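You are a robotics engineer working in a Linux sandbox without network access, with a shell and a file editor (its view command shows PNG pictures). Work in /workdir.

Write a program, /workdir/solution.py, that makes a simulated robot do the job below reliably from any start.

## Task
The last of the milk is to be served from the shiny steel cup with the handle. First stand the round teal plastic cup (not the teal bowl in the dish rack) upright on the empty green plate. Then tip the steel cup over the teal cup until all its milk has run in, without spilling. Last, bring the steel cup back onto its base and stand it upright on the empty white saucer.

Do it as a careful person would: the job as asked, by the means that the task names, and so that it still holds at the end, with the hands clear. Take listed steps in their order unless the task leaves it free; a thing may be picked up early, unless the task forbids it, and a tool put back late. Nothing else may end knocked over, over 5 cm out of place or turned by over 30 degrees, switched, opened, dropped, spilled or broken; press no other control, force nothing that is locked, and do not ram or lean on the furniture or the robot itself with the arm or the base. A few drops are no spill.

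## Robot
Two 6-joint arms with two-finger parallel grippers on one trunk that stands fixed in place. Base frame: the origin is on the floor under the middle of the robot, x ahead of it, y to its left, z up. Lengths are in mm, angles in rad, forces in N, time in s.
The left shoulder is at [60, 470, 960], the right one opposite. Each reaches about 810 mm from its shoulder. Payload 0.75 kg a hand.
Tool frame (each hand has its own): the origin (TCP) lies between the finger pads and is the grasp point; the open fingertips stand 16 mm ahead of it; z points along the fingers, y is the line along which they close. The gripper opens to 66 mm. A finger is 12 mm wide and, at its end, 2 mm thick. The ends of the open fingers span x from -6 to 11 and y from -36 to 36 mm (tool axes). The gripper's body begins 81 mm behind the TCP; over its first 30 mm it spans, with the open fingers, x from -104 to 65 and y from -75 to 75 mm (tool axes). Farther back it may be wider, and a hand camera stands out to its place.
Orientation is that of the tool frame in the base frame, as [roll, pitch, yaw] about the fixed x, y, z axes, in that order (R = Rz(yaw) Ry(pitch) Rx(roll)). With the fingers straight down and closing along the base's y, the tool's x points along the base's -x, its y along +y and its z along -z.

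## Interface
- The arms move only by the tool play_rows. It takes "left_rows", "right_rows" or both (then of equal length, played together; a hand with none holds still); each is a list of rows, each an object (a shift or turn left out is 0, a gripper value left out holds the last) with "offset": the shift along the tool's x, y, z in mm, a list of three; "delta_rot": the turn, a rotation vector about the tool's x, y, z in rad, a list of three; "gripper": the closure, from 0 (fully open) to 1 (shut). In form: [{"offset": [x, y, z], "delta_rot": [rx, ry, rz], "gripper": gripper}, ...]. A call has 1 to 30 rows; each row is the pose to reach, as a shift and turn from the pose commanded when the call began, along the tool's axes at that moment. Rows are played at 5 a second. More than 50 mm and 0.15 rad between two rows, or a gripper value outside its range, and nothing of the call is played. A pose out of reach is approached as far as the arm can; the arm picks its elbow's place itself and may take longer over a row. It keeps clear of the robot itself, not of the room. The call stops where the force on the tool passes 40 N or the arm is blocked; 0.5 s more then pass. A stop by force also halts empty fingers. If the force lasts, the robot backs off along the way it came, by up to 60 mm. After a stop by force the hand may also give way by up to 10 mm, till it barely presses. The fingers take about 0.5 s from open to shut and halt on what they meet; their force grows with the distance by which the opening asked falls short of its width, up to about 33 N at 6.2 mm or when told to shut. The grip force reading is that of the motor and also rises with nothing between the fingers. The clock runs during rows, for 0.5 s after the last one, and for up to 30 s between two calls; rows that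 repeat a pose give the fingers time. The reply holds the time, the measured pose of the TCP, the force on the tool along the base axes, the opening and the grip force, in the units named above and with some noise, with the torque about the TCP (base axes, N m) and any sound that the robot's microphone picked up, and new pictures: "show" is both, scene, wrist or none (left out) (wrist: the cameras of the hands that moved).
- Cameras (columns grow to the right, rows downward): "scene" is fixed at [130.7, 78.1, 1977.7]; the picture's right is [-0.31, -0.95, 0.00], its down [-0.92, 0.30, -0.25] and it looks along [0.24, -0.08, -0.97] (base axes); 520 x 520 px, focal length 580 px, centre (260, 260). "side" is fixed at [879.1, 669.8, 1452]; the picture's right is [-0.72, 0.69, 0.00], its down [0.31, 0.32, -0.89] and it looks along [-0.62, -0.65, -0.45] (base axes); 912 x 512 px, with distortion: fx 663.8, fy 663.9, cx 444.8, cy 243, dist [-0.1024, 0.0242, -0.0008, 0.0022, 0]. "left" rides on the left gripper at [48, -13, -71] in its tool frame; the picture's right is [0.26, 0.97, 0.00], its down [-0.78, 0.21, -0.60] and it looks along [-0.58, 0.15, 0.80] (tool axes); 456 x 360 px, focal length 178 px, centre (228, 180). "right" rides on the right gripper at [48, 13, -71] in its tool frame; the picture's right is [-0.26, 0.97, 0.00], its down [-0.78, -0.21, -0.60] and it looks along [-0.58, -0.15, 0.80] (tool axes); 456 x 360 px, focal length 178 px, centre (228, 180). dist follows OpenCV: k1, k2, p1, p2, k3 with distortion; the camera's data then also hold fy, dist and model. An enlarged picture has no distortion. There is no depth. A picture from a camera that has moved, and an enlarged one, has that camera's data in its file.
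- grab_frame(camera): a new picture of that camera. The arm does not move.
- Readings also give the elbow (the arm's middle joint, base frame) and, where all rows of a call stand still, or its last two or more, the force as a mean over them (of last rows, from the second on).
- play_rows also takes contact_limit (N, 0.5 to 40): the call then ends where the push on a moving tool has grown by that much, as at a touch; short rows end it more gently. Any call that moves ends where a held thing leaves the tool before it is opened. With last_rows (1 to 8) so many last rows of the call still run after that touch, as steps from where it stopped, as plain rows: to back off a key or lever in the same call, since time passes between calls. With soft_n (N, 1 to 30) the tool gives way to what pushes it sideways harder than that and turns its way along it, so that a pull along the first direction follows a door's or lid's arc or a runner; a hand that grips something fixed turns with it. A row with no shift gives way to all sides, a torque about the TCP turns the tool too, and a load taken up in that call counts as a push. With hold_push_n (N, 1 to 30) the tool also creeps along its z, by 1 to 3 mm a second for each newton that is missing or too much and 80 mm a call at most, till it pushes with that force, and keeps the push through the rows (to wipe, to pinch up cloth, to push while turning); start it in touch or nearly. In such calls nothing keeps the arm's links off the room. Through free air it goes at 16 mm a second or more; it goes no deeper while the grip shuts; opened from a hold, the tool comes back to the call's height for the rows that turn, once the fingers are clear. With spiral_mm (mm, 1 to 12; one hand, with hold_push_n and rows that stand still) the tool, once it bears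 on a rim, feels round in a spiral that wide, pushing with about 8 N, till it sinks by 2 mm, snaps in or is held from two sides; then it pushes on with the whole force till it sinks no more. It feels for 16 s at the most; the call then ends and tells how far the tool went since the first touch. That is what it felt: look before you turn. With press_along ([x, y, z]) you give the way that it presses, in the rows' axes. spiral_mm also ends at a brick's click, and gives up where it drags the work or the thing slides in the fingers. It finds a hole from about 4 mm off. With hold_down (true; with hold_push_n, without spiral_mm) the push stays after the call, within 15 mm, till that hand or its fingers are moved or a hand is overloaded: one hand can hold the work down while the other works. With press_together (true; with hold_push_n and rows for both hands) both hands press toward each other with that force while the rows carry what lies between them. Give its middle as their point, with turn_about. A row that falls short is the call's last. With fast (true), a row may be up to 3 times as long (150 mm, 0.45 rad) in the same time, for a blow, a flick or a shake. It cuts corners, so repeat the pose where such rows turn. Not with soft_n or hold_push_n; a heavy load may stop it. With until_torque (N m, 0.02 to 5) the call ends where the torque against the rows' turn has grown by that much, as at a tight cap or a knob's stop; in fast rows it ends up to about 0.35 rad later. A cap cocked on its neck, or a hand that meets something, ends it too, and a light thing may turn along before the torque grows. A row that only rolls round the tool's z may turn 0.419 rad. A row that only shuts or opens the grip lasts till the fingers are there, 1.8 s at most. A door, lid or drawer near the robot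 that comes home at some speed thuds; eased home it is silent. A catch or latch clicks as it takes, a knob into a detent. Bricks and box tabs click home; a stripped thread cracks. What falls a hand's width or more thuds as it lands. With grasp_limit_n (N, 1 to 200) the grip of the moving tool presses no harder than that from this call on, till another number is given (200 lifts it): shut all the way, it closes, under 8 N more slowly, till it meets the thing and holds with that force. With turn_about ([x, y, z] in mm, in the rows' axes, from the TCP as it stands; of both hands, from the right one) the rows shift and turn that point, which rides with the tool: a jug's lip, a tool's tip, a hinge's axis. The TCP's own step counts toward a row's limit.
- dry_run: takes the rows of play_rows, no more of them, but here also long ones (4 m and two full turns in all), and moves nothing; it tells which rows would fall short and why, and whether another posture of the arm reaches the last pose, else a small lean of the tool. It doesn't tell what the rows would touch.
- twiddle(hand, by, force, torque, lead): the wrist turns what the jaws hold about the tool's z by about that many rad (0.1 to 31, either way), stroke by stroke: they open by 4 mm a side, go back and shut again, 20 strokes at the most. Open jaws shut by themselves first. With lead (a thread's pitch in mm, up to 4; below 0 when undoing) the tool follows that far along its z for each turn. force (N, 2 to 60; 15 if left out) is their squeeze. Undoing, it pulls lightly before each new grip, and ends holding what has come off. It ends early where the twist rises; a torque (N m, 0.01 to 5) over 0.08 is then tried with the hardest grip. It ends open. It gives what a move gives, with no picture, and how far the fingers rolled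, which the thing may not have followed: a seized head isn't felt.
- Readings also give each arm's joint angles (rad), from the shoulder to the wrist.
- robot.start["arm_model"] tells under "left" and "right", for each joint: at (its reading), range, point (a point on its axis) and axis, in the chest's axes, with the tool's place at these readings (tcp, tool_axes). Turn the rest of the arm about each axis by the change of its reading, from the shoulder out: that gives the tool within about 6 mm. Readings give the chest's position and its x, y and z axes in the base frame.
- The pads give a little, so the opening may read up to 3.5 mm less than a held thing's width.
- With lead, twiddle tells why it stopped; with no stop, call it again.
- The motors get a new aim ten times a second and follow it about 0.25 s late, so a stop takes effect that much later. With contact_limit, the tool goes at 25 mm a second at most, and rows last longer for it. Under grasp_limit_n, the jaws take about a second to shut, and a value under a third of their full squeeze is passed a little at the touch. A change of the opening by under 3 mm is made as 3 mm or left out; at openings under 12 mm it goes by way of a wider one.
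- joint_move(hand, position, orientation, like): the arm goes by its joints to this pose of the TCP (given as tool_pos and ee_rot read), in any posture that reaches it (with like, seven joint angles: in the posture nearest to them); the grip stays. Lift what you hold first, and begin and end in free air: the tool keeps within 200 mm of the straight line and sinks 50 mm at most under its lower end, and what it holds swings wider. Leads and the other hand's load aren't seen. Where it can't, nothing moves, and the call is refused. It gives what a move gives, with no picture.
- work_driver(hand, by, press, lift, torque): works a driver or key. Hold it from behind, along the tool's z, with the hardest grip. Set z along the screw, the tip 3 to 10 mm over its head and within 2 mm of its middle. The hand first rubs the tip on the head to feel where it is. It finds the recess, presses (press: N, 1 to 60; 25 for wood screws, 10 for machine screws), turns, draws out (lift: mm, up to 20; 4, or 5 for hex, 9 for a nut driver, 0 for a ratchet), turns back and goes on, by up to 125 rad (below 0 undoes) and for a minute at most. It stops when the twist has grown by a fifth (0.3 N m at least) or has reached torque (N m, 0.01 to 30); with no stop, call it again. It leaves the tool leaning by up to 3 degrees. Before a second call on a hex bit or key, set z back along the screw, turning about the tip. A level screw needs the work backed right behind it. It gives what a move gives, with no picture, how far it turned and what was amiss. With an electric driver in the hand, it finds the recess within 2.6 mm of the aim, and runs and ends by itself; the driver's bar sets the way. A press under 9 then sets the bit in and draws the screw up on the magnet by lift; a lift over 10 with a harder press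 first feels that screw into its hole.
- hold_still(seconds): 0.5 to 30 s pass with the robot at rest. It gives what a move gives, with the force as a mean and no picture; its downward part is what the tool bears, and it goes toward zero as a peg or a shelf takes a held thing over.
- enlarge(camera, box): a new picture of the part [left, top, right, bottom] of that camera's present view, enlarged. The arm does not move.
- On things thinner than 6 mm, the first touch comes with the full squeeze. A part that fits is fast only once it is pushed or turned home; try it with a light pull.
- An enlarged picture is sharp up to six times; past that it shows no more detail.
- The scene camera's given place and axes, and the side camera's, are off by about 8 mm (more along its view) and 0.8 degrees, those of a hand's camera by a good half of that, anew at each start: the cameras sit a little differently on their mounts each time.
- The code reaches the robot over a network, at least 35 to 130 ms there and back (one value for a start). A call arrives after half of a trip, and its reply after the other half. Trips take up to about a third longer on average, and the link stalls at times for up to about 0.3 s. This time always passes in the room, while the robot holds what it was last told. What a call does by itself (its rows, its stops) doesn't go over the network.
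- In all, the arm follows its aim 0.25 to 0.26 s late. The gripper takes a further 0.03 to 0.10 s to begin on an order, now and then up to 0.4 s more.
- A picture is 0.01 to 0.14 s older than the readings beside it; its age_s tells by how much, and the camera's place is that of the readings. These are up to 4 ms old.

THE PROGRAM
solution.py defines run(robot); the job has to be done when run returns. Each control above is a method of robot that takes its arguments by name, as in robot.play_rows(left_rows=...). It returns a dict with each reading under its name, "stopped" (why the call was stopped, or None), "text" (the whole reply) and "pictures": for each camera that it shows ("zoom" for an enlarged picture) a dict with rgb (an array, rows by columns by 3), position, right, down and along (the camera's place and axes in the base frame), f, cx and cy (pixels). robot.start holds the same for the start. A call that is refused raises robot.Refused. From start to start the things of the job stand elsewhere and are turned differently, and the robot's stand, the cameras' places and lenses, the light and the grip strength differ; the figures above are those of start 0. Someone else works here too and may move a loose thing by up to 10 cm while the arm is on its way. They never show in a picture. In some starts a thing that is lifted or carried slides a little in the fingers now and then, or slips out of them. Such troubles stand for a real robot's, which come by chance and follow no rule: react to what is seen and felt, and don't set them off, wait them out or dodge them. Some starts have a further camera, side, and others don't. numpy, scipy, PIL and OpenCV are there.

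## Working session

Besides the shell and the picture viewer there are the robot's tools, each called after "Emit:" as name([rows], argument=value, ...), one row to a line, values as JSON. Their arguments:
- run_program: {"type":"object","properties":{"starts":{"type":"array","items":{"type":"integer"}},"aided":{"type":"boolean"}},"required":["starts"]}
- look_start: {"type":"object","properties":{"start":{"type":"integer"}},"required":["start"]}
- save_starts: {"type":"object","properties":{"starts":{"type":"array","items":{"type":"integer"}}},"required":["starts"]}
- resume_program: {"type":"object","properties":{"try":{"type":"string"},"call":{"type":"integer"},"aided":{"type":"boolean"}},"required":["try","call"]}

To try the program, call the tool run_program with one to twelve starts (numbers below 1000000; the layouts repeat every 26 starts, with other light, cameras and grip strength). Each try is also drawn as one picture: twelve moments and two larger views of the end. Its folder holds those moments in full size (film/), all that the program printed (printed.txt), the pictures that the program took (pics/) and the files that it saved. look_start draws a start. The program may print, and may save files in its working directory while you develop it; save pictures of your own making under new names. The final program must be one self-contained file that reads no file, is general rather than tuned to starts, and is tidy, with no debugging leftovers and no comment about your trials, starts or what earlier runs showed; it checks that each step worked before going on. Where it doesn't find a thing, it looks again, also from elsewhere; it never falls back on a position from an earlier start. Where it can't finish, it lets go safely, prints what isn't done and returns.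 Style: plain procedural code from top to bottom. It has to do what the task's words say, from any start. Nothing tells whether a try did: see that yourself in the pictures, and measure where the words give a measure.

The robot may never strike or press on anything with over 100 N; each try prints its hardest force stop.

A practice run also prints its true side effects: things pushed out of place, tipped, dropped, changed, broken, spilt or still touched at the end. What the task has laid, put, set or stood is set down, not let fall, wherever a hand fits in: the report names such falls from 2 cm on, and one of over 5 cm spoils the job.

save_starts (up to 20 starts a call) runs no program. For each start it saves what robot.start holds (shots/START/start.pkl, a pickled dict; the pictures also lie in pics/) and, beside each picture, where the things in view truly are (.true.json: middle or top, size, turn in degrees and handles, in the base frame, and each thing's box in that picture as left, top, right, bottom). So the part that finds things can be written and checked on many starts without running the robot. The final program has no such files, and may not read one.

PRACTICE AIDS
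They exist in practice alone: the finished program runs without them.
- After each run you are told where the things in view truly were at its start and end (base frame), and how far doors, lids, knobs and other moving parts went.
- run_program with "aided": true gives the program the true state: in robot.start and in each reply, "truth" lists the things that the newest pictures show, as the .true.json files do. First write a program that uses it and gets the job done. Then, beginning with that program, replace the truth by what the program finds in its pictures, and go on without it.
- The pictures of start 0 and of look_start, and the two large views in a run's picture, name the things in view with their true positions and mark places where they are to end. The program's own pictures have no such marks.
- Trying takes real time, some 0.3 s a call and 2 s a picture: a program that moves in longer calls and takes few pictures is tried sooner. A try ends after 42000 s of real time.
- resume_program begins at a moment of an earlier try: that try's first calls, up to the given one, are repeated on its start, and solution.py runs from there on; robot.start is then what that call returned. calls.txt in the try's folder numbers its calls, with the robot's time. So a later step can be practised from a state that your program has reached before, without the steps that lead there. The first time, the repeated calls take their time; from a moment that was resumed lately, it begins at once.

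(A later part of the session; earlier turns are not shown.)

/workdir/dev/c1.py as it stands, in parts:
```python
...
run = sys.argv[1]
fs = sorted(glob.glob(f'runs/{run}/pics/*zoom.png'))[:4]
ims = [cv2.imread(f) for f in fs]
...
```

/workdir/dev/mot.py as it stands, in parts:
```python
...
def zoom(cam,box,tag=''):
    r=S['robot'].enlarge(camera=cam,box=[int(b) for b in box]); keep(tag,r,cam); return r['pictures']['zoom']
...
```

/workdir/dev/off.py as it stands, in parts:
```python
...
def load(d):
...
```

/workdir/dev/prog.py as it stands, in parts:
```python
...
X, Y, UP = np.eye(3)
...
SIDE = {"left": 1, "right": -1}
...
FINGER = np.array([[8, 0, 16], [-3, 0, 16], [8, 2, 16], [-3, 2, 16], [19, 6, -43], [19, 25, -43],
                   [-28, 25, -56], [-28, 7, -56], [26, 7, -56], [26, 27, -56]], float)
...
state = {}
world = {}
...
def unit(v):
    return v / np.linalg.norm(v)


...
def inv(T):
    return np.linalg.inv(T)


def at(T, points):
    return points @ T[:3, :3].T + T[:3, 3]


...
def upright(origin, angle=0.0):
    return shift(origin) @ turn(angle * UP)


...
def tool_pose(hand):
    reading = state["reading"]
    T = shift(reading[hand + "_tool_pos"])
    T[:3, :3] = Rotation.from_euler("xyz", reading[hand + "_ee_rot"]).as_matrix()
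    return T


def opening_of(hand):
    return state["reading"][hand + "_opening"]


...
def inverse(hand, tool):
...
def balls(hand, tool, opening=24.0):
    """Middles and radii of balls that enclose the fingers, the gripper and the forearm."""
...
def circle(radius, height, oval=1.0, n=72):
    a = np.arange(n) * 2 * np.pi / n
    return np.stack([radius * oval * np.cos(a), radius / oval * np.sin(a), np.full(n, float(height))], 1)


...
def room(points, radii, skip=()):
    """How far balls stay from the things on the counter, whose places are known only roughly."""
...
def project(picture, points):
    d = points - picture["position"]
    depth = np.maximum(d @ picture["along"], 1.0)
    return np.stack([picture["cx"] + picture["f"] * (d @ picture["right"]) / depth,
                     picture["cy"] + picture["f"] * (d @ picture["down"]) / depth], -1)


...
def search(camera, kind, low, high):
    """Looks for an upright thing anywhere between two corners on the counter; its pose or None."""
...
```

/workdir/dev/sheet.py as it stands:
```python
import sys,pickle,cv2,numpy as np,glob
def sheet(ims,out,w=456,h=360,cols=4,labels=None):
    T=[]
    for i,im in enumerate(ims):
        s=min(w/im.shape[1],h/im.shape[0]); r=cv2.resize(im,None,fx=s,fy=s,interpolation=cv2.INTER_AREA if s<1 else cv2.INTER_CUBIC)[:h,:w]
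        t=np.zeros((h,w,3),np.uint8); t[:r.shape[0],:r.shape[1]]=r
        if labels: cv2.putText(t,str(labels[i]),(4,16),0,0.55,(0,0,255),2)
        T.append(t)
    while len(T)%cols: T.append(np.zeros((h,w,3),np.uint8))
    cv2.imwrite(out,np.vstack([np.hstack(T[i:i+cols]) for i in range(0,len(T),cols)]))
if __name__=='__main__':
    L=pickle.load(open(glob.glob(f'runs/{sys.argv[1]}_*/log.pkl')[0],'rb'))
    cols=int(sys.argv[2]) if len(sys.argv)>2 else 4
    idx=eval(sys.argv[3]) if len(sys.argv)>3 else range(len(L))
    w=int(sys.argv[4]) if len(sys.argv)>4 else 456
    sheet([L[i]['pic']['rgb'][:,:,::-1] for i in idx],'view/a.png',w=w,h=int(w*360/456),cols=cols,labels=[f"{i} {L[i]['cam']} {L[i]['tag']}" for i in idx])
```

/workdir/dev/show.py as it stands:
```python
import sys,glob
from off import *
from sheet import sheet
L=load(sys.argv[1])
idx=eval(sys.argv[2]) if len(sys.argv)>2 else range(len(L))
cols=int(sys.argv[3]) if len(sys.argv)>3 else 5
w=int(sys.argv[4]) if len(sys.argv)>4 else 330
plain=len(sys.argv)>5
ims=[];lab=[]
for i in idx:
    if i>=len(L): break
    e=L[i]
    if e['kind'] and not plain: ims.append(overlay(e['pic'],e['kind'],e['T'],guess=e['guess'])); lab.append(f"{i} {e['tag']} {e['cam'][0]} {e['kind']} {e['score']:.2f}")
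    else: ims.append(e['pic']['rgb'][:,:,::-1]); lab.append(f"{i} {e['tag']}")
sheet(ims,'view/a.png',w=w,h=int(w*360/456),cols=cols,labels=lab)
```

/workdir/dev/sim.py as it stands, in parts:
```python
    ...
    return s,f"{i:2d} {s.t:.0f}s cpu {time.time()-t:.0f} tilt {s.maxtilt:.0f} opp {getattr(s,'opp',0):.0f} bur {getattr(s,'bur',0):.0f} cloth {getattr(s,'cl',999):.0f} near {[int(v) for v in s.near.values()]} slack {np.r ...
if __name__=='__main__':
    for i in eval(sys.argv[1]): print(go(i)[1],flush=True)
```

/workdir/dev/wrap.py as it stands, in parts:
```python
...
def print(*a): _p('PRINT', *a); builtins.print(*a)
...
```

View /workdir/view/a.png

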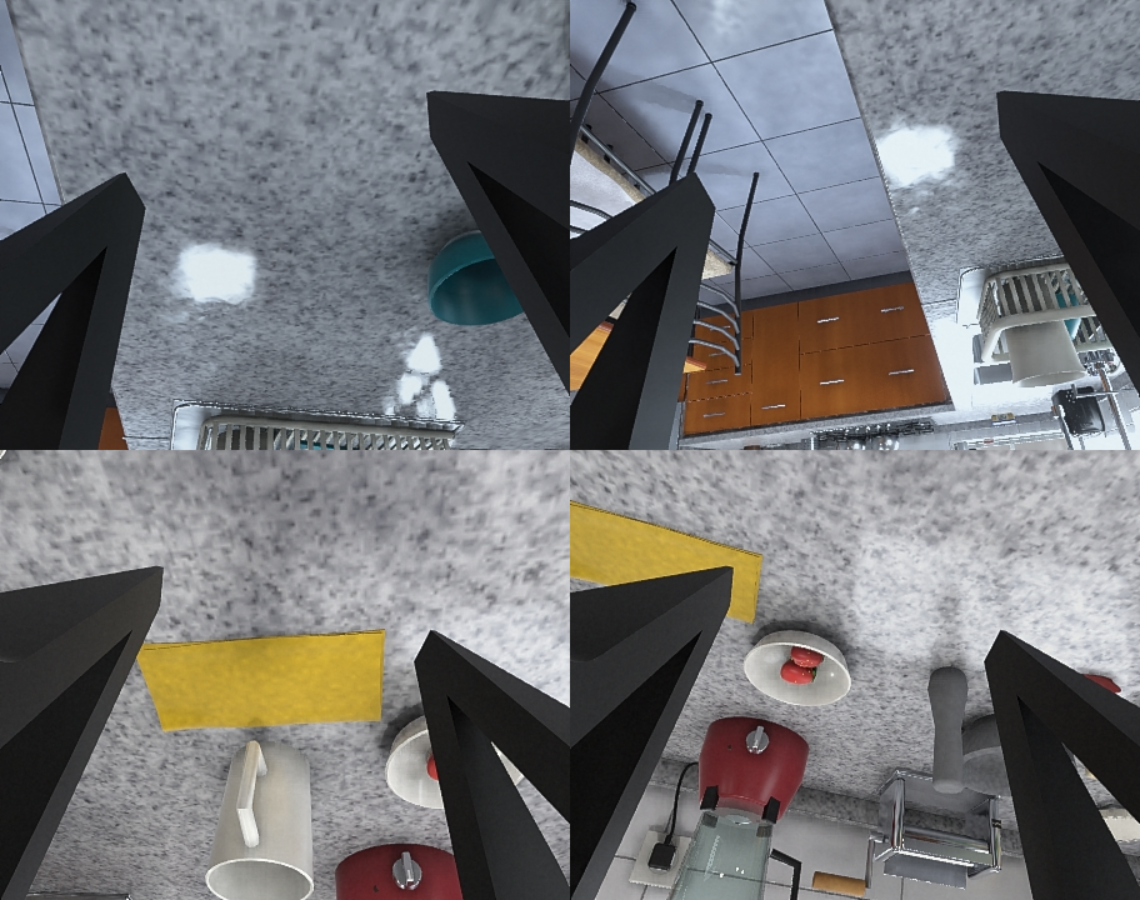

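```bash
cd /workdir && export OMP_NUM_THREADS=1 PYTHONPATH=$PYTHONPATH:dev && cat > dev/c2.py <<'EOF'
import sys, glob, json, cv2, pickle, numpy as np
import prog as P
from prog import *
run = sys.argv[1]; idx = eval(sys.argv[2])
L = pickle.load(open(f'runs/{run}/log.pkl', 'rb'))
ims = []
for i in idx:
    e = L[i]; p = dict(e['pic']); im = cv2.imdecode(p['rgb'], 1)[..., ::-1].copy()
    state['reading'] = e['read']; h = e['cam']
    im = cv2.resize(im, None, fx=2, fy=2)
    im = np.clip(255 * (im / 255.) ** 0.6, 0, 255).astype(np.uint8)
    for s in (-1, 1):
        uv = project(p, at(tool_pose(h), (FINGER + opening_of(h) / 2 * Y) * [1, s, 1]))
        for u in uv: cv2.circle(im, tuple((2 * u + 0.5).astype(int).tolist()), 3, (0, 0, 255), -1)
    print(i, opening_of(h), p['f'], at(inv(tool_pose(h)), np.array(p['position'])), (inv(tool_pose(h)) @ e['T'])[:3, 3], at(inv(tool_pose(h)) @ e['T'], 85 * UP))
    ims.append(im[200:])
cv2.imwrite('view/a.png', np.vstack(ims))
EOF
python3 dev/c2.py 054_start142 "[25,26]"
```

```text
25 65.9 224.3 [ 44.10428401 -12.1080146  -64.57312223] [ 60.43792101  50.10311619 126.69490452] [20.70406467 25.19294901 55.80270303]
26 26.0 233.3 [ 44.10428401 -12.1080146  -64.57312223] [57.66686687 47.31022438 95.87827628] [20.88069858 25.69723306 22.36190784]
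```

View /workdir/view/a.png

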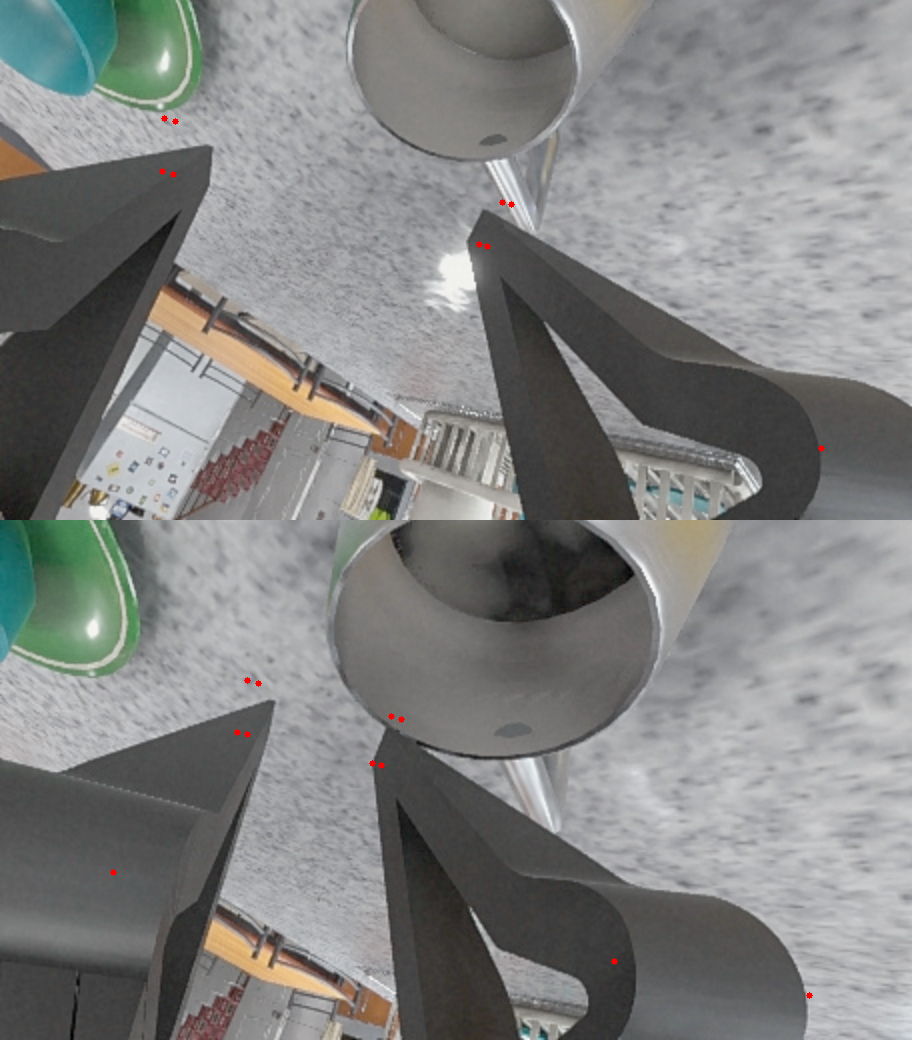

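```bash
cd /workdir && export OMP_NUM_THREADS=1 PYTHONPATH=$PYTHONPATH:dev && cat > dev/c3.py <<'EOF'
import sys, glob, json, cv2, pickle, numpy as np
from prog import *
NOM = {'left': dict(position=np.array([48., -13, -71]), right=unit(np.array([0.26, 0.97, 0.])), down=unit(np.array([-0.78, 0.21, -0.60])), along=unit(np.array([-0.58, 0.15, 0.80]))),
       'right': dict(position=np.array([48., 13, -71]), right=unit(np.array([-0.26, 0.97, 0.])), down=unit(np.array([-0.78, -0.21, -0.60])), along=unit(np.array([-0.58, -0.15, 0.80])))}
def load(run, hand):
    fs = sorted(glob.glob(f'{run}/pics/*zoom.png'))[:4]
    fs = fs[:2] if hand == 'right' else fs[2:]
    ims = [cv2.imread(f)[..., ::-1] for f in fs]
    j = json.load(open(fs[1][:-3] + 'json'))
    return ims, dict(NOM[hand], f=j['f'], cx=j['cx'], cy=j['cy'], rgb=ims[1])
def old(ims, view, dbg=None):
    bright = cv2.GaussianBlur(np.maximum(ims[0], ims[1]).max(2).astype(np.float32), (0, 0), 0.7)
    rows, columns = np.indices(bright.shape)
    A, b, half = np.zeros((3, 3)), np.zeros(3), 33
    for s in (-1, 1):
        tip, beyond = project(view, np.array([[11, s * (half + 1), 16], [12, s * (half + 0.5), 16]]))
        near = np.hypot(columns - tip[0], rows - tip[1]) < 0.22 * view["f"]
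        dark, light = np.percentile(bright[near], [4, 70])
        blob = ((bright < dark + 0.35 * (light - dark)) & near).astype(np.uint8)
        blob = cv2.morphologyEx(blob, cv2.MORPH_OPEN, np.ones((3, 3)))
        count, labels, stats, _ = cv2.connectedComponentsWithStats(blob)
        finger = np.argwhere(labels == 1 + np.argmax(stats[1:, 4]))[:, ::-1]
        out = finger @ unit(beyond - tip)
        uv = finger[out > out.max() - 1].mean(0)
        if dbg is not None:
            dbg[finger[:, 1], finger[:, 0], 1] = 120; cv2.circle(dbg, tuple(np.round(uv).astype(int).tolist()), 3, (0, 0, 255), 1)
        u, v = (uv - [view["cx"], view["cy"]]) / view["f"]
        ray = unit(view["along"] + u * view["right"] + v * view["down"])
        across = np.eye(3) - np.outer(ray, ray)
        A, b = A + across, b + across @ [7.7, s * (half + 0.45), 16.2]
    return np.linalg.solve(A, b)
if __name__ == '__main__':
    out = []
    for run in sorted(glob.glob('runs/05[14]*')):
        for hand in ('left', 'right'):
            ims, view = load(run, hand); dbg = np.maximum(ims[0], ims[1])[..., ::-1].copy()
            p = old(ims, view, dbg); d = p - view['position']
            cv2.putText(dbg, f"{run[-3:]} {hand[0]} {d @ view['along']:.0f}", (150, 60), 0, 1, (0, 0, 255), 2)
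            out.append(cv2.resize(dbg[30:250], None, fx=0.55, fy=0.55, interpolation=cv2.INTER_AREA))
    cv2.imwrite('view/a.png', np.vstack([np.hstack(out[i:i + 6]) for i in range(0, 48, 6)]))
EOF
python3 dev/c3.py
```

```text
(no output)
```

View /workdir/view/a.png

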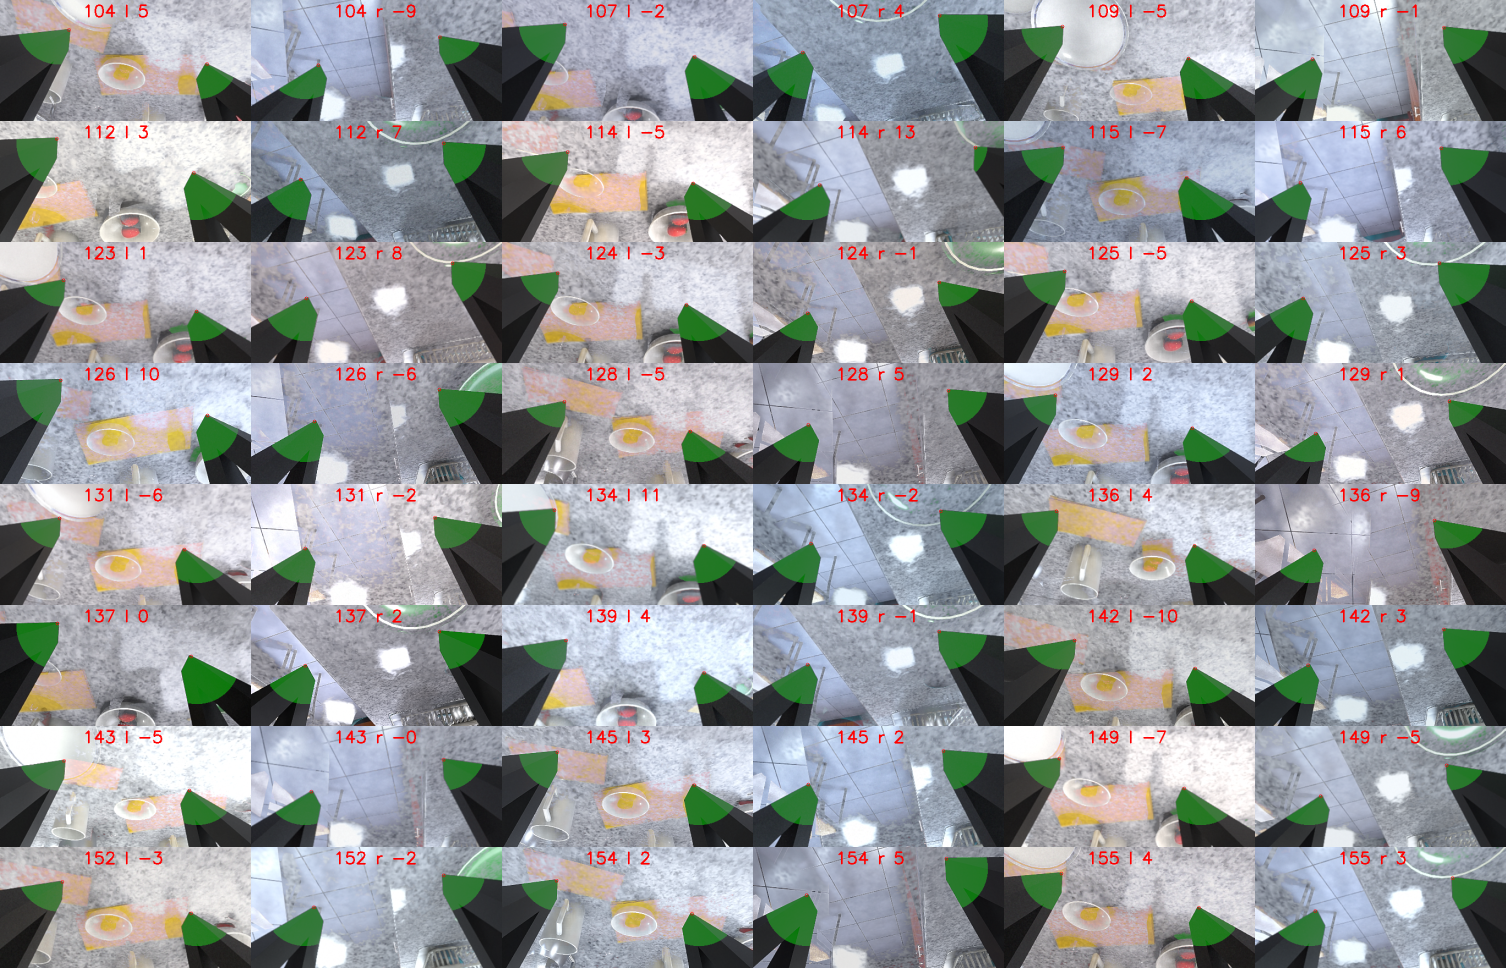

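```bash
cd /workdir && export OMP_NUM_THREADS=1 PYTHONPATH=$PYTHONPATH:dev && cat > dev/c4.py <<'EOF'
from c3 import *
import re
for run in sorted(glob.glob('runs/05[14]*')):
    txt = open(run + '/out.txt').read()
    row = []
    for hand in ('left', 'right'):
        ims, view = load(run, hand); p = old(ims, view)
        got = np.array([float(x) for x in re.search(r'calibrate ' + hand + r'\n.*?-> \[(.*?)\]', txt).group(1).split()])
        j = json.load(open(f'{run}/pics/000_{hand}.json'))
        given = (np.array(j['position']) - [300.3, SIDE[hand] * 470.2, 1158.2]) * [-1, 1, -1]
        row.append(f"{hand[0]} given {given.round(0)} got {got.round(0)} diff {np.linalg.norm(got - given):.0f} offline-got {np.linalg.norm(p - got):.1f}")
    print(run[-3:], ' | '.join(row))
EOF
python3 dev/c4.py
```

```text
104 l given [  47.  -12. -107.] got [ 46. -18. -66.] diff 41 offline-got 0.5 | r given [  86.  356. -108.] got [ 55.  13. -77.] diff 346 offline-got 0.5
107 l given [  46.  -13. -107.] got [ 47. -13. -74.] diff 34 offline-got 0.5 | r given [  70.  170. -111.] got [ 42.  15. -70.] diff 163 offline-got 0.7
109 l given [  48.  -13. -109.] got [ 50. -10. -76.] diff 33 offline-got 0.6 | r given [  91.  350. -110.] got [ 48.  14. -72.] diff 341 offline-got 0.7
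112 l given [  48.  -13. -108.] got [ 43. -11. -71.] diff 37 offline-got 0.7 | r given [ 155. -225. -105.] got [ 43.  13. -66.] diff 266 offline-got 0.6
114 l given [  47.  -12. -107.] got [ 51. -15. -75.] diff 32 offline-got 0.7 | r given [  93.  346. -110.] got [ 49.  13. -71.] diff 339 offline-got 15.7
115 l given [  48.  -13. -108.] got [ 50. -11. -78.] diff 30 offline-got 0.8 | r given [  54.  285. -110.] got [ 44.  16. -65.] diff 272 offline-got 0.5
123 l given [  47.  -12. -107.] got [ 51. -16. -68.] diff 40 offline-got 0.5 | r given [  48.  294. -110.] got [ 43.  10. -65.] diff 288 offline-got 0.5
124 l given [  47.  -12. -106.] got [ 51. -10. -73.] diff 33 offline-got 0.6 | r given [  49.  293. -111.] got [ 52.  16. -68.] diff 280 offline-got 0.7
125 l given [  48.  -12. -108.] got [ 50. -12. -75.] diff 33 offline-got 0.6 | r given [  78.  254. -111.] got [ 43.  16. -69.] diff 244 offline-got 0.4
126 l given [ 47. -13. -72.] got [ 40. -14. -65.] diff 10 offline-got 0.6 | r given [ 47.  13. -71.] got [ 50.  13. -77.] diff 6 offline-got 0.6
128 l given [  51. -291. -110.] got [ 54. -14. -73.] diff 280 offline-got 0.6 | r given [ 47.  13. -72.] got [ 46.  12. -66.] diff 6 offline-got 0.4
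129 l given [  48.  -12. -107.] got [ 50. -10. -68.] diff 40 offline-got 0.3 | r given [ 110. -194. -104.] got [ 52.  12. -68.] diff 217 offline-got 0.4
131 l given [  88. -353. -110.] got [ 54. -12. -75.] diff 345 offline-got 0.3 | r given [ 48.  12. -72.] got [ 50.  17. -71.] diff 5 offline-got 0.7
134 l given [  47.  -13. -107.] got [ 43. -12. -61.] diff 46 offline-got 0.4 | r given [  48.  294. -110.] got [ 48.  14. -73.] diff 282 offline-got 0.7
136 l given [  53. -285. -110.] got [ 47. -10. -68.] diff 278 offline-got 0.5 | r given [ 44.  12. -67.] got [ 54.  18. -77.] diff 15 offline-got 0.6
137 l given [  48.  -12. -107.] got [ 44. -11. -73.] diff 34 offline-got 0.6 | r given [  77.  255. -111.] got [ 47.  14. -70.] diff 246 offline-got 0.5
139 l given [  47.  -14. -108.] got [ 48. -16. -65.] diff 42 offline-got 0.5 | r given [  52.  187. -111.] got [ 47.  15. -72.] diff 176 offline-got 0.6
142 l given [  43.  -12. -100.] got [ 44. -12. -65.] diff 35 offline-got 17.1 | r given [  89. -172. -104.] got [ 45.  14. -69.] diff 195 offline-got 0.6
143 l given [ 47. -14. -71.] got [ 52. -14. -74.] diff 6 offline-got 0.6 | r given [ 47.  13. -72.] got [ 50.  13. -69.] diff 4 offline-got 0.6
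145 l given [  48. -295. -110.] got [ 46. -11. -69.] diff 287 offline-got 0.6 | r given [ 48.  12. -72.] got [ 46.  13. -70.] diff 3 offline-got 0.3
149 l given [  46.  -12. -107.] got [ 53.  -9. -76.] diff 32 offline-got 0.5 | r given [  46.  297. -110.] got [ 55.  13. -72.] diff 287 offline-got 0.9
152 l given [  46.  -13. -110.] got [ 51. -14. -72.] diff 39 offline-got 0.6 | r given [  91.  350. -110.] got [ 49.  12. -73.] diff 342 offline-got 0.5
154 l given [  91. -349. -110.] got [ 50. -11. -68.] diff 342 offline-got 0.5 | r given [ 48.  12. -71.] got [ 41.  12. -71.] diff 7 offline-got 0.7
155 l given [  48.  -13. -107.] got [ 46. -13. -68.] diff 39 offline-got 0.7 | r given [ 110. -194. -104.] got [ 48.  11. -68.] diff 217 offline-got 0.7
```

```bash
cd /workdir && export OMP_NUM_THREADS=1 PYTHONPATH=$PYTHONPATH:dev && cp dev/p1.py dev/p1_c10.py && cp dev/p2.py dev/p2_c10.py && cp dev/p3.py dev/p3_c10.py && cat > dev/c5.py <<'EOF'
import c3, inspect
from c3 import *
src = inspect.getsource(old).replace('0.22 *', '0.3 *').replace('def old', 'def new'); exec(src)
worst = 0
for run in sorted(glob.glob('runs/05[14]*')) + sorted(glob.glob('runs/047*')):
    for hand in ('left', 'right'):
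        ims, view = load(run, hand); d = np.linalg.norm(old(ims, view) - new(ims, view)); worst = max(worst, d)
        if d > 0.5: print(run, hand, d)
print(worst)
EOF
python3 dev/c5.py; sed -n '/take right cup/,$p' runs/054_start152/out.txt | grep -v "find scene \(plate\|saucer\)\|overlook\|clear_hands\|weak grip\|peek put\|tip to\|shut\|\] guide $" | cut -c1-185 | sed -n '1,200p' | grep -v closer_look | head -90
```

```text
0.4511092132564068
[  38.6 c26] take right cup side=0 q=[ 27.8  39.2  61.6  21.4  42.  -49.9]
[  59.3 c39]   #10 peek taken true [ 643. -127.] foot 898.0 yaw -164 tilt 3 | held [ 639.9 -125.9  886.4] yaw -57 lean [-0.  0.]
[  59.3 c40]   -> opening 6.1 level -13.6 grasp off [2.9 0.2 2.8]
[  59.3 c40] stand_on plate
[  59.3 c40] carry [ 441.9 -116.1  938.4] yaw -43 lean [0. 0.]
[  66.5 c44]   #12 peek carried true [ 444. -115.] foot 951.0 yaw -151 tilt 4 | held [ 441.6 -115.5  940.3] yaw -43 lean [ 0.1 -0.3]
[  66.5 c44]   -> [ 441.6 -115.5  940.3] yaw -43 lean [ 0.1 -0.3] opening 6.1
[  66.5 c44] post_watch 
[  71.1 c45]   -> left [ 457.8   44.7 1068.3] q=[-33.   32.3  54.2 -46.1  76.6  72.6]
[  71.1 c46]   #13 guide left cup 0.88 [ 449.6 -117.8  978.8] yaw -47 lean [-4.8 -1.5] moved [ 7.9 -1.9 26.8] true [ 444. -115.] foot 950.0 yaw -151 tilt 3
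[  71.1 c47]   #14 guide left plate 0.97 [ 441.3 -114.7  920.8] yaw -0 lean [-4.   1.7] moved [-0.6  1.4 20.8] true [ 440. -105.] foot 900.0 yaw 30 tilt 0
[  71.1 c47]   -> place [ 437.4 -108.4  883.4] held [ 444.  -116.6  940.9] yaw -43 lean [-0.8 -3.2]
[  74.5 c49]   #15 guide left cup 0.82 [ 441.8 -105.8  950.9] yaw 14 lean [-0.5  2.4] moved [-0.6  6.3  3.7] true [ 440. -107.] foot 922.0 yaw -151 tilt 1
[  74.5 c50]   #16 still_there left plate 0.98 [ 441.9 -115.2  920.4] yaw -0 lean [-3.9  1.7] moved [ 0.6 -0.5 -0.4] true [ 440. -105.] foot 900.0 yaw 30 tilt 0
[  74.5 c50]   -> place [ 437.8 -108.6  879.2] held [ 437.1 -105.   908.5] yaw -43 lean [3.5 0.6]
[  77.3 c53]   #17 guide left cup 0.86 [ 442.4 -110.4  942.6] yaw -96 lean [-5.8  1.2] moved [ 1.2  2.2 -2.5] true [ 439. -107.] foot 914.0 yaw -151 tilt 3
[  77.3 c54]   #18 still_there left plate 0.98 [ 441.9 -115.2  920.4] yaw -0 lean [-3.9  1.7] moved [ 0.6 -0.5 -0.4] true [ 440. -105.] foot 900.0 yaw 30 tilt 0
[  77.3 c54]   -> place [ 437.2 -110.7  883.2] held [ 437.5 -109.4  904.5] yaw -43 lean [-1.8 -0.5]
[  77.3 c54] put_down [ 437.2 -110.7  893.2] yaw -43 lean [0. 0.]
[  82.4 c60]   #19 peek letgo true [ 442. -107.] foot 907.0 yaw -150 tilt 3 | held [ 439.6 -107.   895.8] yaw -43 lean [ 1.  -1.1]
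[  82.4 c60] let_go [ 439.6 -107.   895.8] yaw -43 lean [ 1.  -1.1]
[  88.2 c65]   #21 stand_on left cup 0.86 [ 445.8 -118.2  931.2] yaw 16 lean [-5.1  1. ] moved [ 4.2 -4.2  0.4] true [ 444. -107.] foot 909.0 yaw -150 tilt 0
[  96.7 c70]   #24 find scene cup 0.93 [ 440.7 -113.9  943.3] yaw -44 lean [-0.2 -0.2] moved [ 1.1 -6.9 33.3] true [ 444. -107.] foot 909.0 yaw -150 tilt 0
[  96.7 c71]   #25 find scene pot 0.72 [589.4 101.6 902.3] yaw 54 lean [0.4 0.8] moved [0.9 0.  2.3] true [586.2 108.6] foot 900.0 yaw 53 tilt 0
[  96.7 c71] take left pot side=1 q=[-24.1  40.   56.1 -27.5  51.  112.9]
[ 123.9 c88]   #31 peek taken true [587.7 107. ] foot 900.0 yaw 51 tilt 0 | held [589.4 106.6 908. ] yaw 54 lean [-0.  0.]
[ 123.9 c89]   -> opening 4.9 level 8.0 grasp off [2.2 1.  0.5]
[ 123.9 c89] slide [498.4 101.6 900. ] yaw 162 lean [0. 0.]
[ 135.2 c92]   #33 peek slid true [492.4  96.3] foot 921.0 yaw 165 tilt 0 | held [497.4  98.1 910.9] yaw 161 lean [-0.3 -0. ]
[ 135.2 c92]   -> [497.4  98.1 910.9] yaw 161 lean [-0.3 -0. ] opening 4.6
[ 135.2 c92] put_down [497.4  98.1 910.9] yaw 161 lean [0. 0.]
[ 144.7 c105]   #34 peek letgo true [492.5  95.6] foot 900.0 yaw 166 tilt 0 | held [498.7  97.7 890.3] yaw 161 lean [ 0.2 -1.1]
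[ 144.7 c105] let_go [498.7  97.7 890.3] yaw 161 lean [ 0.2 -1.1]
[ 160.9 c119]   #38 find scene cup 0.95 [ 440.8 -114.3  938.7] yaw 12 lean [0.1 1.2] moved [-7.8  7.7 28.7] true [ 444. -107.] foot 909.0 yaw -150 tilt 0
[ 160.9 c120]   #39 find scene pot 0.71 [496.2  84.6 901.1] yaw 169 lean [-0.5  0.9] moved [ -2.5 -13.2   1.1] true [493.5  94. ] foot 900.0 yaw 167 tilt 0
[ 160.9 c120] take right pot side=1 q=[ 52.3  37.6  76.7 111.   13.5 -38.3]
[ 188.1 c134]   #44 peek taken true [497.1  96.4] foot 900.0 yaw 162 tilt 1 | held [491.2 114.1 897.5] yaw 165 lean [-0. -0.]
[ 188.1 c135]   -> opening 4.7 level -2.5 grasp off [-0.5 -1.1  2. ]
[ 188.1 c135] PRINT Trying again, because the steel cup stands too far away to be lifted
[ 189.4 c136] put_down [491.3 114.2 897.5] yaw 165 lean [0. 0.]
[ 193.4 c142]   #46 peek letgo true [497.2  96.7] foot 900.0 yaw 163 tilt 0 | held [491.1 114.9 896.5] yaw 166 lean [ 0.3 -0.4]
[ 193.4 c142] let_go [491.1 114.9 896.5] yaw 166 lean [ 0.3 -0.4]
[ 211.3 c156]   #50 find scene cup 0.93 [ 447.2 -127.1  934.9] yaw 10 lean [-0.9  0.8] moved [-0.5 -5.8 24.9] true [ 449. -119.] foot 909.0 yaw -151 tilt 0
[ 211.3 c157]   #51 find scene pot 0.76 [500.6  87.4 901.4] yaw 165 lean [0.3 1. ] moved [  9.5 -27.5   1.4] true [498.2  95.7] foot 900.0 yaw 163 tilt 0
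[ 211.3 c157] take right pot side=1 q=[ 50.8  39.8  72.7  98.   17.9 -24.5]
[ 240.3 c173]   #56 peek taken true [496.1  97.4] foot 900.0 yaw 162 tilt 1 | held [491.  114.7 893.7] yaw 165 lean [-0.  0.]
[ 240.3 c174]   -> opening 5.9 level -6.3 grasp off [ 0.7 -0.3 -5.2]
[ 240.3 c174] slide [463.8 102.  900. ] yaw 166 lean [0. 0.]
[ 242.9 c176]   #58 peek slid true [472.3  84. ] foot 900.0 yaw 164 tilt 0 | held [467.3 100.8 894.2] yaw 166 lean [-0.4 -0.8]
[ 242.9 c176]   -> [467.3 100.8 894.2] yaw 166 lean [-0.4 -0.8] opening 5.9
[ 242.9 c176] pour 
[ 242.9 c176] carry [ 433.1 -144.3  992.7] yaw -153 lean [0. 0.]
[ 252.9 c181]   #59 peek carried true [ 439.2 -155.1] foot 1004.0 yaw -154 tilt 4 | held [ 432.7 -145.   995.9] yaw -152 lean [ 0.1 -0.4]
[ 252.9 c181]   -> [ 432.7 -145.   995.9] yaw -152 lean [ 0.1 -0.4] opening 5.9
[ 252.9 c181] post_watch 
[ 257.0 c182]   -> left [ 425.3   23.3 1109.1] q=[-39.6  21.3  64.4 -38.9  62.7  55.5]
[ 257.0 c183]   #60 guide left pot 0.50 [ 445.3 -159.  1033.1] yaw -153 lean [-2.3 -0.9] moved [ 12.  -14.4  30.6] true [ 439.2 -154.1] foot 1004.0 yaw -154 tilt 4
[ 257.0 c183] PRINT Trying again, because the steel cup is not seen in the hand
[ 263.0 c185] carry [467.3 100.8 955.7] yaw 178 lean [0. 0.]
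[ 272.6 c190]   #61 peek carried true [473.   86.7] foot 965.0 yaw 176 tilt 3 | held [467.6 101.6 956.4] yaw 178 lean [ 0.3 -0.1]
[ 272.6 c190]   -> [467.6 101.6 956.4] yaw 178 lean [ 0.3 -0.1] opening 5.9
[ 272.6 c190] put_down [467.3 100.8 893.7] yaw 178 lean [0. 0.]
[ 291.3 c214]   #62 peek letgo true [476.   83.7] foot 900.0 yaw 176 tilt 0 | held [469.   99.9 890.9] yaw 178 lean [ 0.1 -0.6]
[ 291.3 c214] let_go [469.   99.9 890.9] yaw 178 lean [ 0.1 -0.6]
[ 306.7 c228]   #66 find scene cup 0.94 [ 447.4 -129.7  933.6] yaw 12 lean [-0.8  0.5] moved [-6.1  4.  23.6] true [ 449. -121.] foot 909.0 yaw -149 tilt 0
[ 306.7 c229]   #67 find scene pot 0.73 [477.1  73.8 902.7] yaw 178 lean [-0.5  1.1] moved [  8.1 -26.1   2.7] true [475.   84.1] foot 900.0 yaw 177 tilt 0
[ 306.7 c229] take right pot side=1 q=[ 49.6  34.4  82.6 104.4  24.1 -36.5]
[ 334.7 c245]   #72 peek taken true [474.   83.7] foot 900.0 yaw 176 tilt 0 | held [465.  103.1 890.6] yaw -180 lean [ 0. -0.]
[ 334.7 c246]   -> opening 5.9 level -9.4 grasp off [ 0.2 -0.9 -5.8]
[ 334.7 c246] pour 
[ 334.7 c246] carry [ 430.6 -133.8  989.6] yaw 174 lean [0. 0.]
[ 344.9 c251]   #74 peek carried true [ 428.8 -142.2] foot 982.0 yaw -171 tilt 11 | held [ 429.7 -134.9  989.2] yaw 174 lean [0.1 0.2]
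[ 344.9 c251]   -> [ 429.7 -134.9  989.2] yaw 174 lean [0.1 0.2] opening 5.9
[ 344.9 c251] post_watch 
[ 348.8 c252]   -> left [ 423.8   18.5 1111.1] q=[-40.2  21.7  63.5 -38.5  62.4  55.1]
[ 348.8 c253]   #75 guide left pot 0.60 [ 424.2 -150.3 1014.6] yaw 175 lean [-7.4 11.4] moved [ -5.6 -16.4  15.1] true [ 428.8 -142.2] foot 983.0 yaw -171 tilt 11
[ 348.8 c254]   #76 guide left cup 0.83 [ 454.2 -141.4  927.6] yaw 18 lean [-4.8  1.6] moved [ 0.7 -5.3 17.6] true [ 455. -131.] foot 909.0 yaw -148 tilt 0
[ 348.8 c254]   -> place [ 449.4 -119.5  898.1] held [ 417.  -136.4  982.9] yaw 175 lean [-2.6  9.7]
[ 354.9 c256]   #77 guide left pot 0.60 [ 387.9 -110.  1030.6] yaw 164 lean [ 5.4 42.5] moved [0.5 3.4 4.9] true [ 400. -113.] foot 976.0 yaw -176 tilt 42
[ 354.9 c257]   #78 still_there left cup 0.80 [ 454.  -142.2  927.9] yaw 18 lean [-5.2  1.9] moved [-0.1 -0.8  0.3] true [ 455. -131.] foot 909.0 yaw -148 tilt 0
[ 354.9 c257]   -> place [ 447.4 -121.8  893.6] held [ 378.3 -101.2  996.4] yaw 166 lean [ 9.3 41. ]
[ 359.4 c260]   #79 guide left pot 0.50 [ 388.6 -116.2 1016.9] yaw 159 lean [10.7 48.5] moved [ 8.2 -9.7 -4.5] true [ 406. -118.] foot 960.0 yaw 173 tilt 50
[ 359.4 c261]   #80 still_there left cup 0.81 [ 453.9 -141.6  928. ] yaw 18 lean [-5.  2.] moved [-0.3 -0.2  0.4] true [ 455. -131.] foot 909.0 yaw -148 tilt 0
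[ 359.4 c261]   -> place [ 447.1 -117.6  896.2] held [ 379.1 -101.5  984.9] yaw 161 lean [14.2 47.2]
[ 363.2 c264]   #81 guide left pot 0.61 [ 381.7  -99.5 1021.2] yaw 154 lean [23.9 60.7] moved [ 0.7 -0.5  1.1] true [ 408. -110.] foot 958.0 yaw 172 tilt 65
[ 363.2 c265]   #82 still_there left cup 0.78 [ 454.1 -142.2  928. ] yaw 18 lean [-5.2  1.9] moved [-0.  -0.8  0.4] true [ 455. -131.] foot 909.0 yaw -148 tilt 0
[ 363.2 c265]   -> place [ 446.8 -115.   895.7] held [371.7 -83.  989.6] yaw 157 lean [26.5 60. ]
[ 367.2 c267]   #83 guide left pot 0.67 [ 386.9  -97.1 1019.1] yaw 151 lean [38.8 74.1] moved [ 1.2 -3.7 -2.7] true [ 420. -112.] foot 956.0 yaw -162 tilt 85
[ 367.2 c268]   #84 still_there left cup 0.60 [ 453.2 -141.7  928.7] yaw 18 lean [-5.   1.4] moved [-1.  -0.3  1.1] true [ 455. -131.] foot 909.0 yaw -148 tilt 0
[ 367.2 c268]   -> place [ 447.4 -109.5  897.5] held [377.6 -74.4 989.8] yaw 155 lean [39.9 74.4]
```

```bash
cd /workdir && export OMP_NUM_THREADS=1 PYTHONPATH=$PYTHONPATH:dev && cat > dev/c6.py <<'EOF'
import sys, pickle
from prog import *
np.set_printoptions(precision=0, suppress=True, linewidth=200)
L = pickle.load(open('runs/054_start152/log.pkl', 'rb'))
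world['cup'] = upright([440.8, -114.3, 910])
for i, e in enumerate(L):
    if 38 <= i <= 58 or 66 <= i <= 74:
        c = [t['centre'] for t in e['truth'] if t['name'] == 'plastic cup']
        if 'read' in e and e['cam'] == 'right':
            state['reading'] = e['read']; pts, r = balls('right', tool_pose('right'))
            g = [room(p[None], x) for p, x in zip(pts, r)]; k = np.argmin(g)
            print(i, e['tag'], c, 'closest ball', k, pts[k], r[k], round(g[k]), 'q', np.degrees(inverse('right', tool_pose('right'))))
        else: print(i, e['tag'], c)
EOF
python3 dev/c6.py; python3 dev/show.py 054_start152 "[44,46,47,56,72]" 3 420
```

```text
38 find [[444.0, -107.0, 934.0]]
39 find [[444.0, -107.0, 934.0]]
40 closer_look [[444.0, -107.0, 934.0]] closest ball 0 [ 436.   18. 1074.] 9.0 128 q [54. 34. 42. -1. 72.  2.]
41 closer_look [[445.0, -114.0, 938.0]] closest ball 6 [382. -63. 977.] 26.0 2 q [ 51.  24.  96. 138.  15. -65.]
42 closer_look [[449.0, -119.0, 934.0]] closest ball 6 [362. -34. 994.] 26.0 40 q [ 55.  25.  90. 127.   8. -49.]
43 closer_look [[449.0, -119.0, 934.0]] closest ball 6 [381.  -7. 966.] 26.0 41 q [ 55.  33.  83. 131.   9. -55.]
44 taken [[449.0, -119.0, 934.0]]
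45 own 4.7 [[449.0, -119.0, 934.0]]
46 letgo [[449.0, -119.0, 934.0]]
47 put [[449.0, -119.0, 934.0]]
48 find [[449.0, -119.0, 934.0]]
49 find [[449.0, -119.0, 934.0]]
50 find [[449.0, -119.0, 934.0]]
51 find [[449.0, -119.0, 934.0]]
52 closer_look [[449.0, -119.0, 934.0]] closest ball 0 [ 440.   15. 1068.] 9.0 121 q [54. 34. 43. -1. 72.  3.]
53 closer_look [[449.0, -119.0, 934.0]] closest ball 6 [402. -56. 978.] 26.0 -4 q [ 49.  28.  90. 116.  18. -43.]
54 closer_look [[449.0, -119.0, 934.0]] closest ball 6 [373. -35. 990.] 26.0 31 q [ 53.  26.  89. 105.  13. -27.]
55 closer_look [[449.0, -119.0, 934.0]] closest ball 6 [391.  -7. 966.] 26.0 37 q [ 53.  34.  80. 100.  13. -23.]
56 taken [[449.0, -119.0, 934.0]]
57 own 5.9 [[449.0, -119.0, 934.0]]
58 slid [[449.0, -119.0, 934.0]]
66 find [[449.0, -121.0, 934.0]]
67 find [[449.0, -121.0, 934.0]]
68 closer_look [[449.0, -121.0, 934.0]] closest ball 0 [ 421.    6. 1069.] 9.0 118 q [55. 28. 52. -1. 68.  3.]
69 closer_look [[450.0, -128.0, 938.0]] closest ball 6 [389. -91. 978.] 26.0 -9 q [ 46.  22. 100. 114.  27. -48.]
70 closer_look [[455.0, -131.0, 934.0]] closest ball 6 [374. -61. 988.] 26.0 14 q [ 50.  24.  94. 100.  22. -32.]
71 closer_look [[455.0, -131.0, 934.0]] closest ball 6 [387. -44. 971.] 26.0 8 q [ 50.  29.  88.  96.  25. -27.]
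72 taken [[455.0, -131.0, 934.0]]
73 own 5.9 [[455.0, -131.0, 934.0]]
74 carried [[455.0, -131.0, 934.0]]
```

View /workdir/view/a.png

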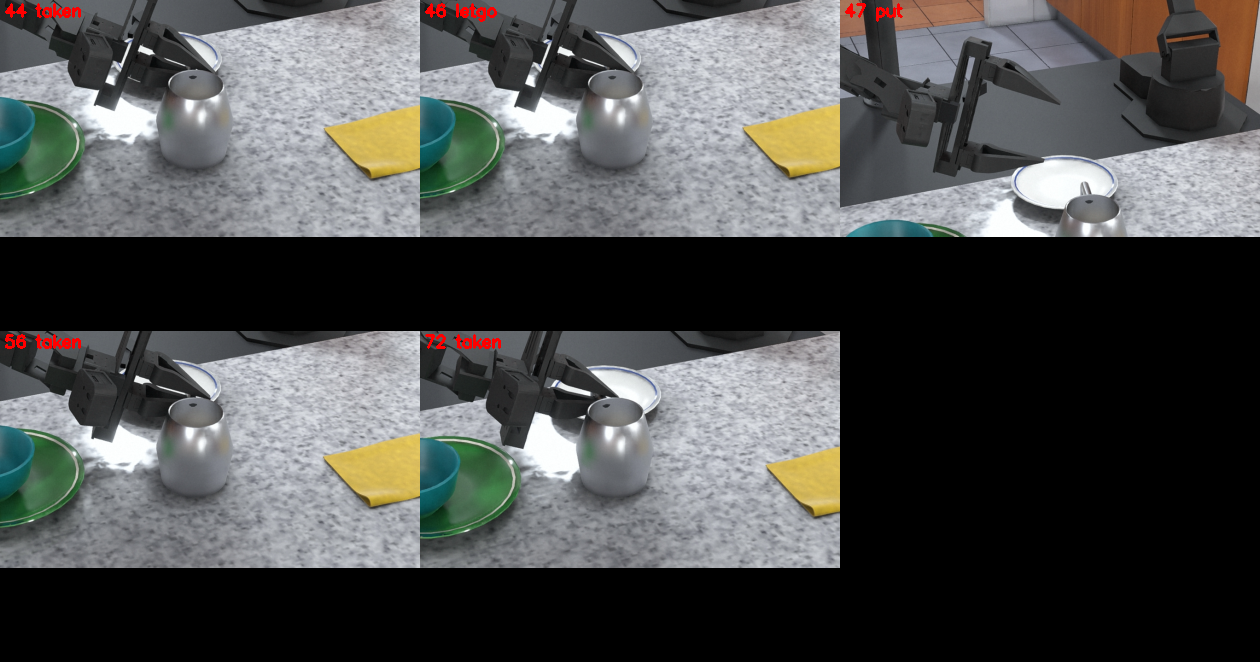

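```bash
cd /workdir && export OMP_NUM_THREADS=1 PYTHONPATH=$PYTHONPATH:dev && sed -n '/stand_on saucer/,$p' runs/054_start149/out.txt | grep -v "find scene \(plate\|saucer\|cup\)\|overlook\|clear_hands\|weak grip\|peek put\|tip to\|shut\|\] guide $\|still_there" | cut -c1-185 | head -42; grep "out of reach" runs/054_start149/out.txt | cut -c1-400
```

```text
[ 211.9 c147] stand_on saucer
[ 215.9 c148] PRINT Trying again, because the right arm does not reach the white saucer
[ 216.9 c149] carry [416.4 -32.7 937.6] yaw -140 lean [0. 0.]
[ 226.0 c153]   #58 peek carried true [416.6 -45.2] foot 917.0 yaw -139 tilt 6 | held [417.1 -32.4 935.5] yaw -140 lean [-0.   0.3]
[ 226.0 c153]   -> [417.1 -32.4 935.5] yaw -140 lean [-0.   0.3] opening 6.1
[ 226.0 c153] put_down [416.4 -32.7 905.6] yaw -140 lean [0. 0.]
[ 236.4 c167]   #59 peek letgo true [418.4 -46. ] foot 900.0 yaw -138 tilt 0 | held [419.  -31.4 911.5] yaw -140 lean [ 1.2 -1.9]
[ 236.4 c167] let_go [419.  -31.4 911.5] yaw -140 lean [ 1.2 -1.9]
[ 252.3 c182]   #64 find scene pot 0.77 [419.2 -39.5 887.2] yaw -136 lean [ 0.1 -0.2] moved [  0.2  -8.1 -12.8] true [418.4 -46. ] foot 900.0 yaw -138 tilt 0
[ 252.3 c182] take left pot side=-1 q=[ -64.4   37.7   60.1   22.4   45.8 -115.1]
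[ 260.5 c184]   #65 closer_look left pot 0.71 [426.  -39.3 889.7] yaw -136 lean [1.4 1.8] moved [  2.6  12.1 -10.3] true [418.4 -46. ] foot 900.0 yaw -138 tilt 0
[ 265.5 c186]   #66 closer_look left pot 0.61 [484.8 -35.7 891.3] yaw -137 lean [1.7 2.6] moved [58.8  3.5  1.6] true [476.6 -46.2] foot 900.0 yaw -139 tilt 0
[ 265.5 c186] PRINT Trying again, because the steel cup does not stand as it did
[ 271.1 c190] take right pot side=1 q=[ 26.8  38.6  74.9  74.3  78.3 -36.2]
[ 277.0 c192]   #70 closer_look right pot 0.65 [486.3 -49.5 895.4] yaw -143 lean [-1.7 -0.6] moved [  1.5 -13.8  -4.6] true [476.6 -46.2] foot 900.0 yaw -139 tilt 0
[ 282.5 c194]   #71 closer_look right pot 0.64 [467.9 -35.1 882.4] yaw -142 lean [-3.9 -0.3] moved [-18.4  14.4 -13. ] true [476.6 -46.2] foot 900.0 yaw -139 tilt 0
[ 285.3 c196]   #72 closer_look right pot 0.64 [467.4 -39.3 884.6] yaw -142 lean [-4.5  1.1] moved [-0.6 -4.2  2.1] true [476.6 -46.2] foot 900.0 yaw -139 tilt 0
[ 289.5 c200]   #73 closer_look right pot 0.53 [468.2 -39.6 887.5] yaw -141 lean [-4.7  0.5] moved [ 0.8 -0.3  2.9] true [476.6 -46.2] foot 900.0 yaw -139 tilt 0
[ 290.8 c202]   #74 closer_look right pot 0.60 [467.  -37.7 886.9] yaw -141 lean [-3.5  2. ] moved [-1.2  1.9 -0.6] true [476.6 -46.2] foot 900.0 yaw -139 tilt 0
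[ 295.4 c206]   #75 peek taken true [478.6 -39.4] foot 900.0 yaw -144 tilt 0 | held [469.7 -32.9 889.7] yaw -141 lean [-0.  0.]
[ 295.4 c207]   -> opening 6.3 level -10.3 grasp off [-1.5  3.6  0.2]
[ 295.4 c207] stand_on saucer
[ 295.4 c207] PRINT Trying again, because the right arm does not reach the white saucer
[ 296.5 c208] put_down [469.7 -32.9 889.7] yaw -141 lean [0. 0.]
[ 300.4 c214]   #77 peek letgo true [478.6 -39.4] foot 900.0 yaw -144 tilt 0 | held [470.1 -30.7 890.1] yaw -141 lean [ 1.3 -0. ]
[ 300.4 c214] let_go [470.1 -30.7 890.1] yaw -141 lean [ 1.3 -0. ]
[ 315.8 c229]   #82 find scene pot 0.76 [480.5 -32.  887.4] yaw -141 lean [ 0.  -0.4] moved [ 10.4  -1.3 -12.6] true [478.6 -39.4] foot 900.0 yaw -144 tilt 0
[ 315.8 c229] take right pot side=-1 q=[ 65.1  44.2  64.5 -70.3  89.3  34.6]
[ 324.7 c231]   #83 closer_look right pot 0.68 [489.1 -42.5 894.5] yaw -144 lean [-1.8 -0.4] moved [ 5.8  1.4 -5.5] true [478.6 -39.4] foot 900.0 yaw -144 tilt 0
[ 330.0 c233]   #84 closer_look right pot 0.58 [481.9 -31.3 914.6] yaw -145 lean [-0.6 -3.6] moved [-7.2 11.3 20.1] true [478.6 -39.4] foot 900.0 yaw -144 tilt 0
[ 332.4 c235]   #85 closer_look right pot 0.61 [481.9 -30.3 916. ] yaw -145 lean [ 2.  -1.2] moved [-0.   0.9  1.4] true [478.6 -39.4] foot 900.0 yaw -144 tilt 0
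[ 336.6 c239]   #86 closer_look right pot 0.54 [486.8 -30.4 910.3] yaw -145 lean [ 3.  -0.6] moved [ 4.9 -0.  -5.7] true [478.6 -39.4] foot 900.0 yaw -144 tilt 0
[ 338.0 c241]   #87 closer_look right pot 0.49 [484.2 -30.  912.3] yaw -145 lean [ 2.  -1.8] moved [-2.6  0.4  2. ] true [478.6 -39.4] foot 900.0 yaw -144 tilt 0
[ 340.0 c244]   #88 closer_look right pot 0.54 [484.1 -30.1 913.8] yaw -145 lean [ 1.  -3.4] moved [-0.1 -0.1  1.5] true [478.6 -39.4] foot 900.0 yaw -144 tilt 0
[ 344.6 c248]   #89 peek taken true [479.4 -40.2] foot 900.0 yaw -143 tilt 0 | held [480.  -31.2 910.9] yaw -145 lean [ 0. -0.]
[ 344.6 c249]   -> opening 5.2 level 10.9 grasp off [0.8 1.2 0.6]
[ 344.6 c249] stand_on saucer
[ 344.6 c249] carry [385.  173.4 962.9] yaw -63 lean [0. 0.]
[ 354.3 c254]   #91 peek carried true [391.5 161.9] foot 956.0 yaw -62 tilt 3 | held [385.9 172.7 963.7] yaw -63 lean [0. 0.]
[ 354.3 c254]   -> [385.9 172.7 963.7] yaw -63 lean [0. 0.] opening 5.2
[ 354.3 c254] post_watch 
[ 359.9 c255]   -> left [ 389.9  304.2 1096.7] q=[ -7.3   0.1  91.  -37.8  92.6  94.5]
[ 118.6 c85]    !! None ["right hand out of reach, approached as far as the arm can: row 1 (row 1: the arm can't take that pose from this posture; short by 0.0 mm and 0.052 rad)"]
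```

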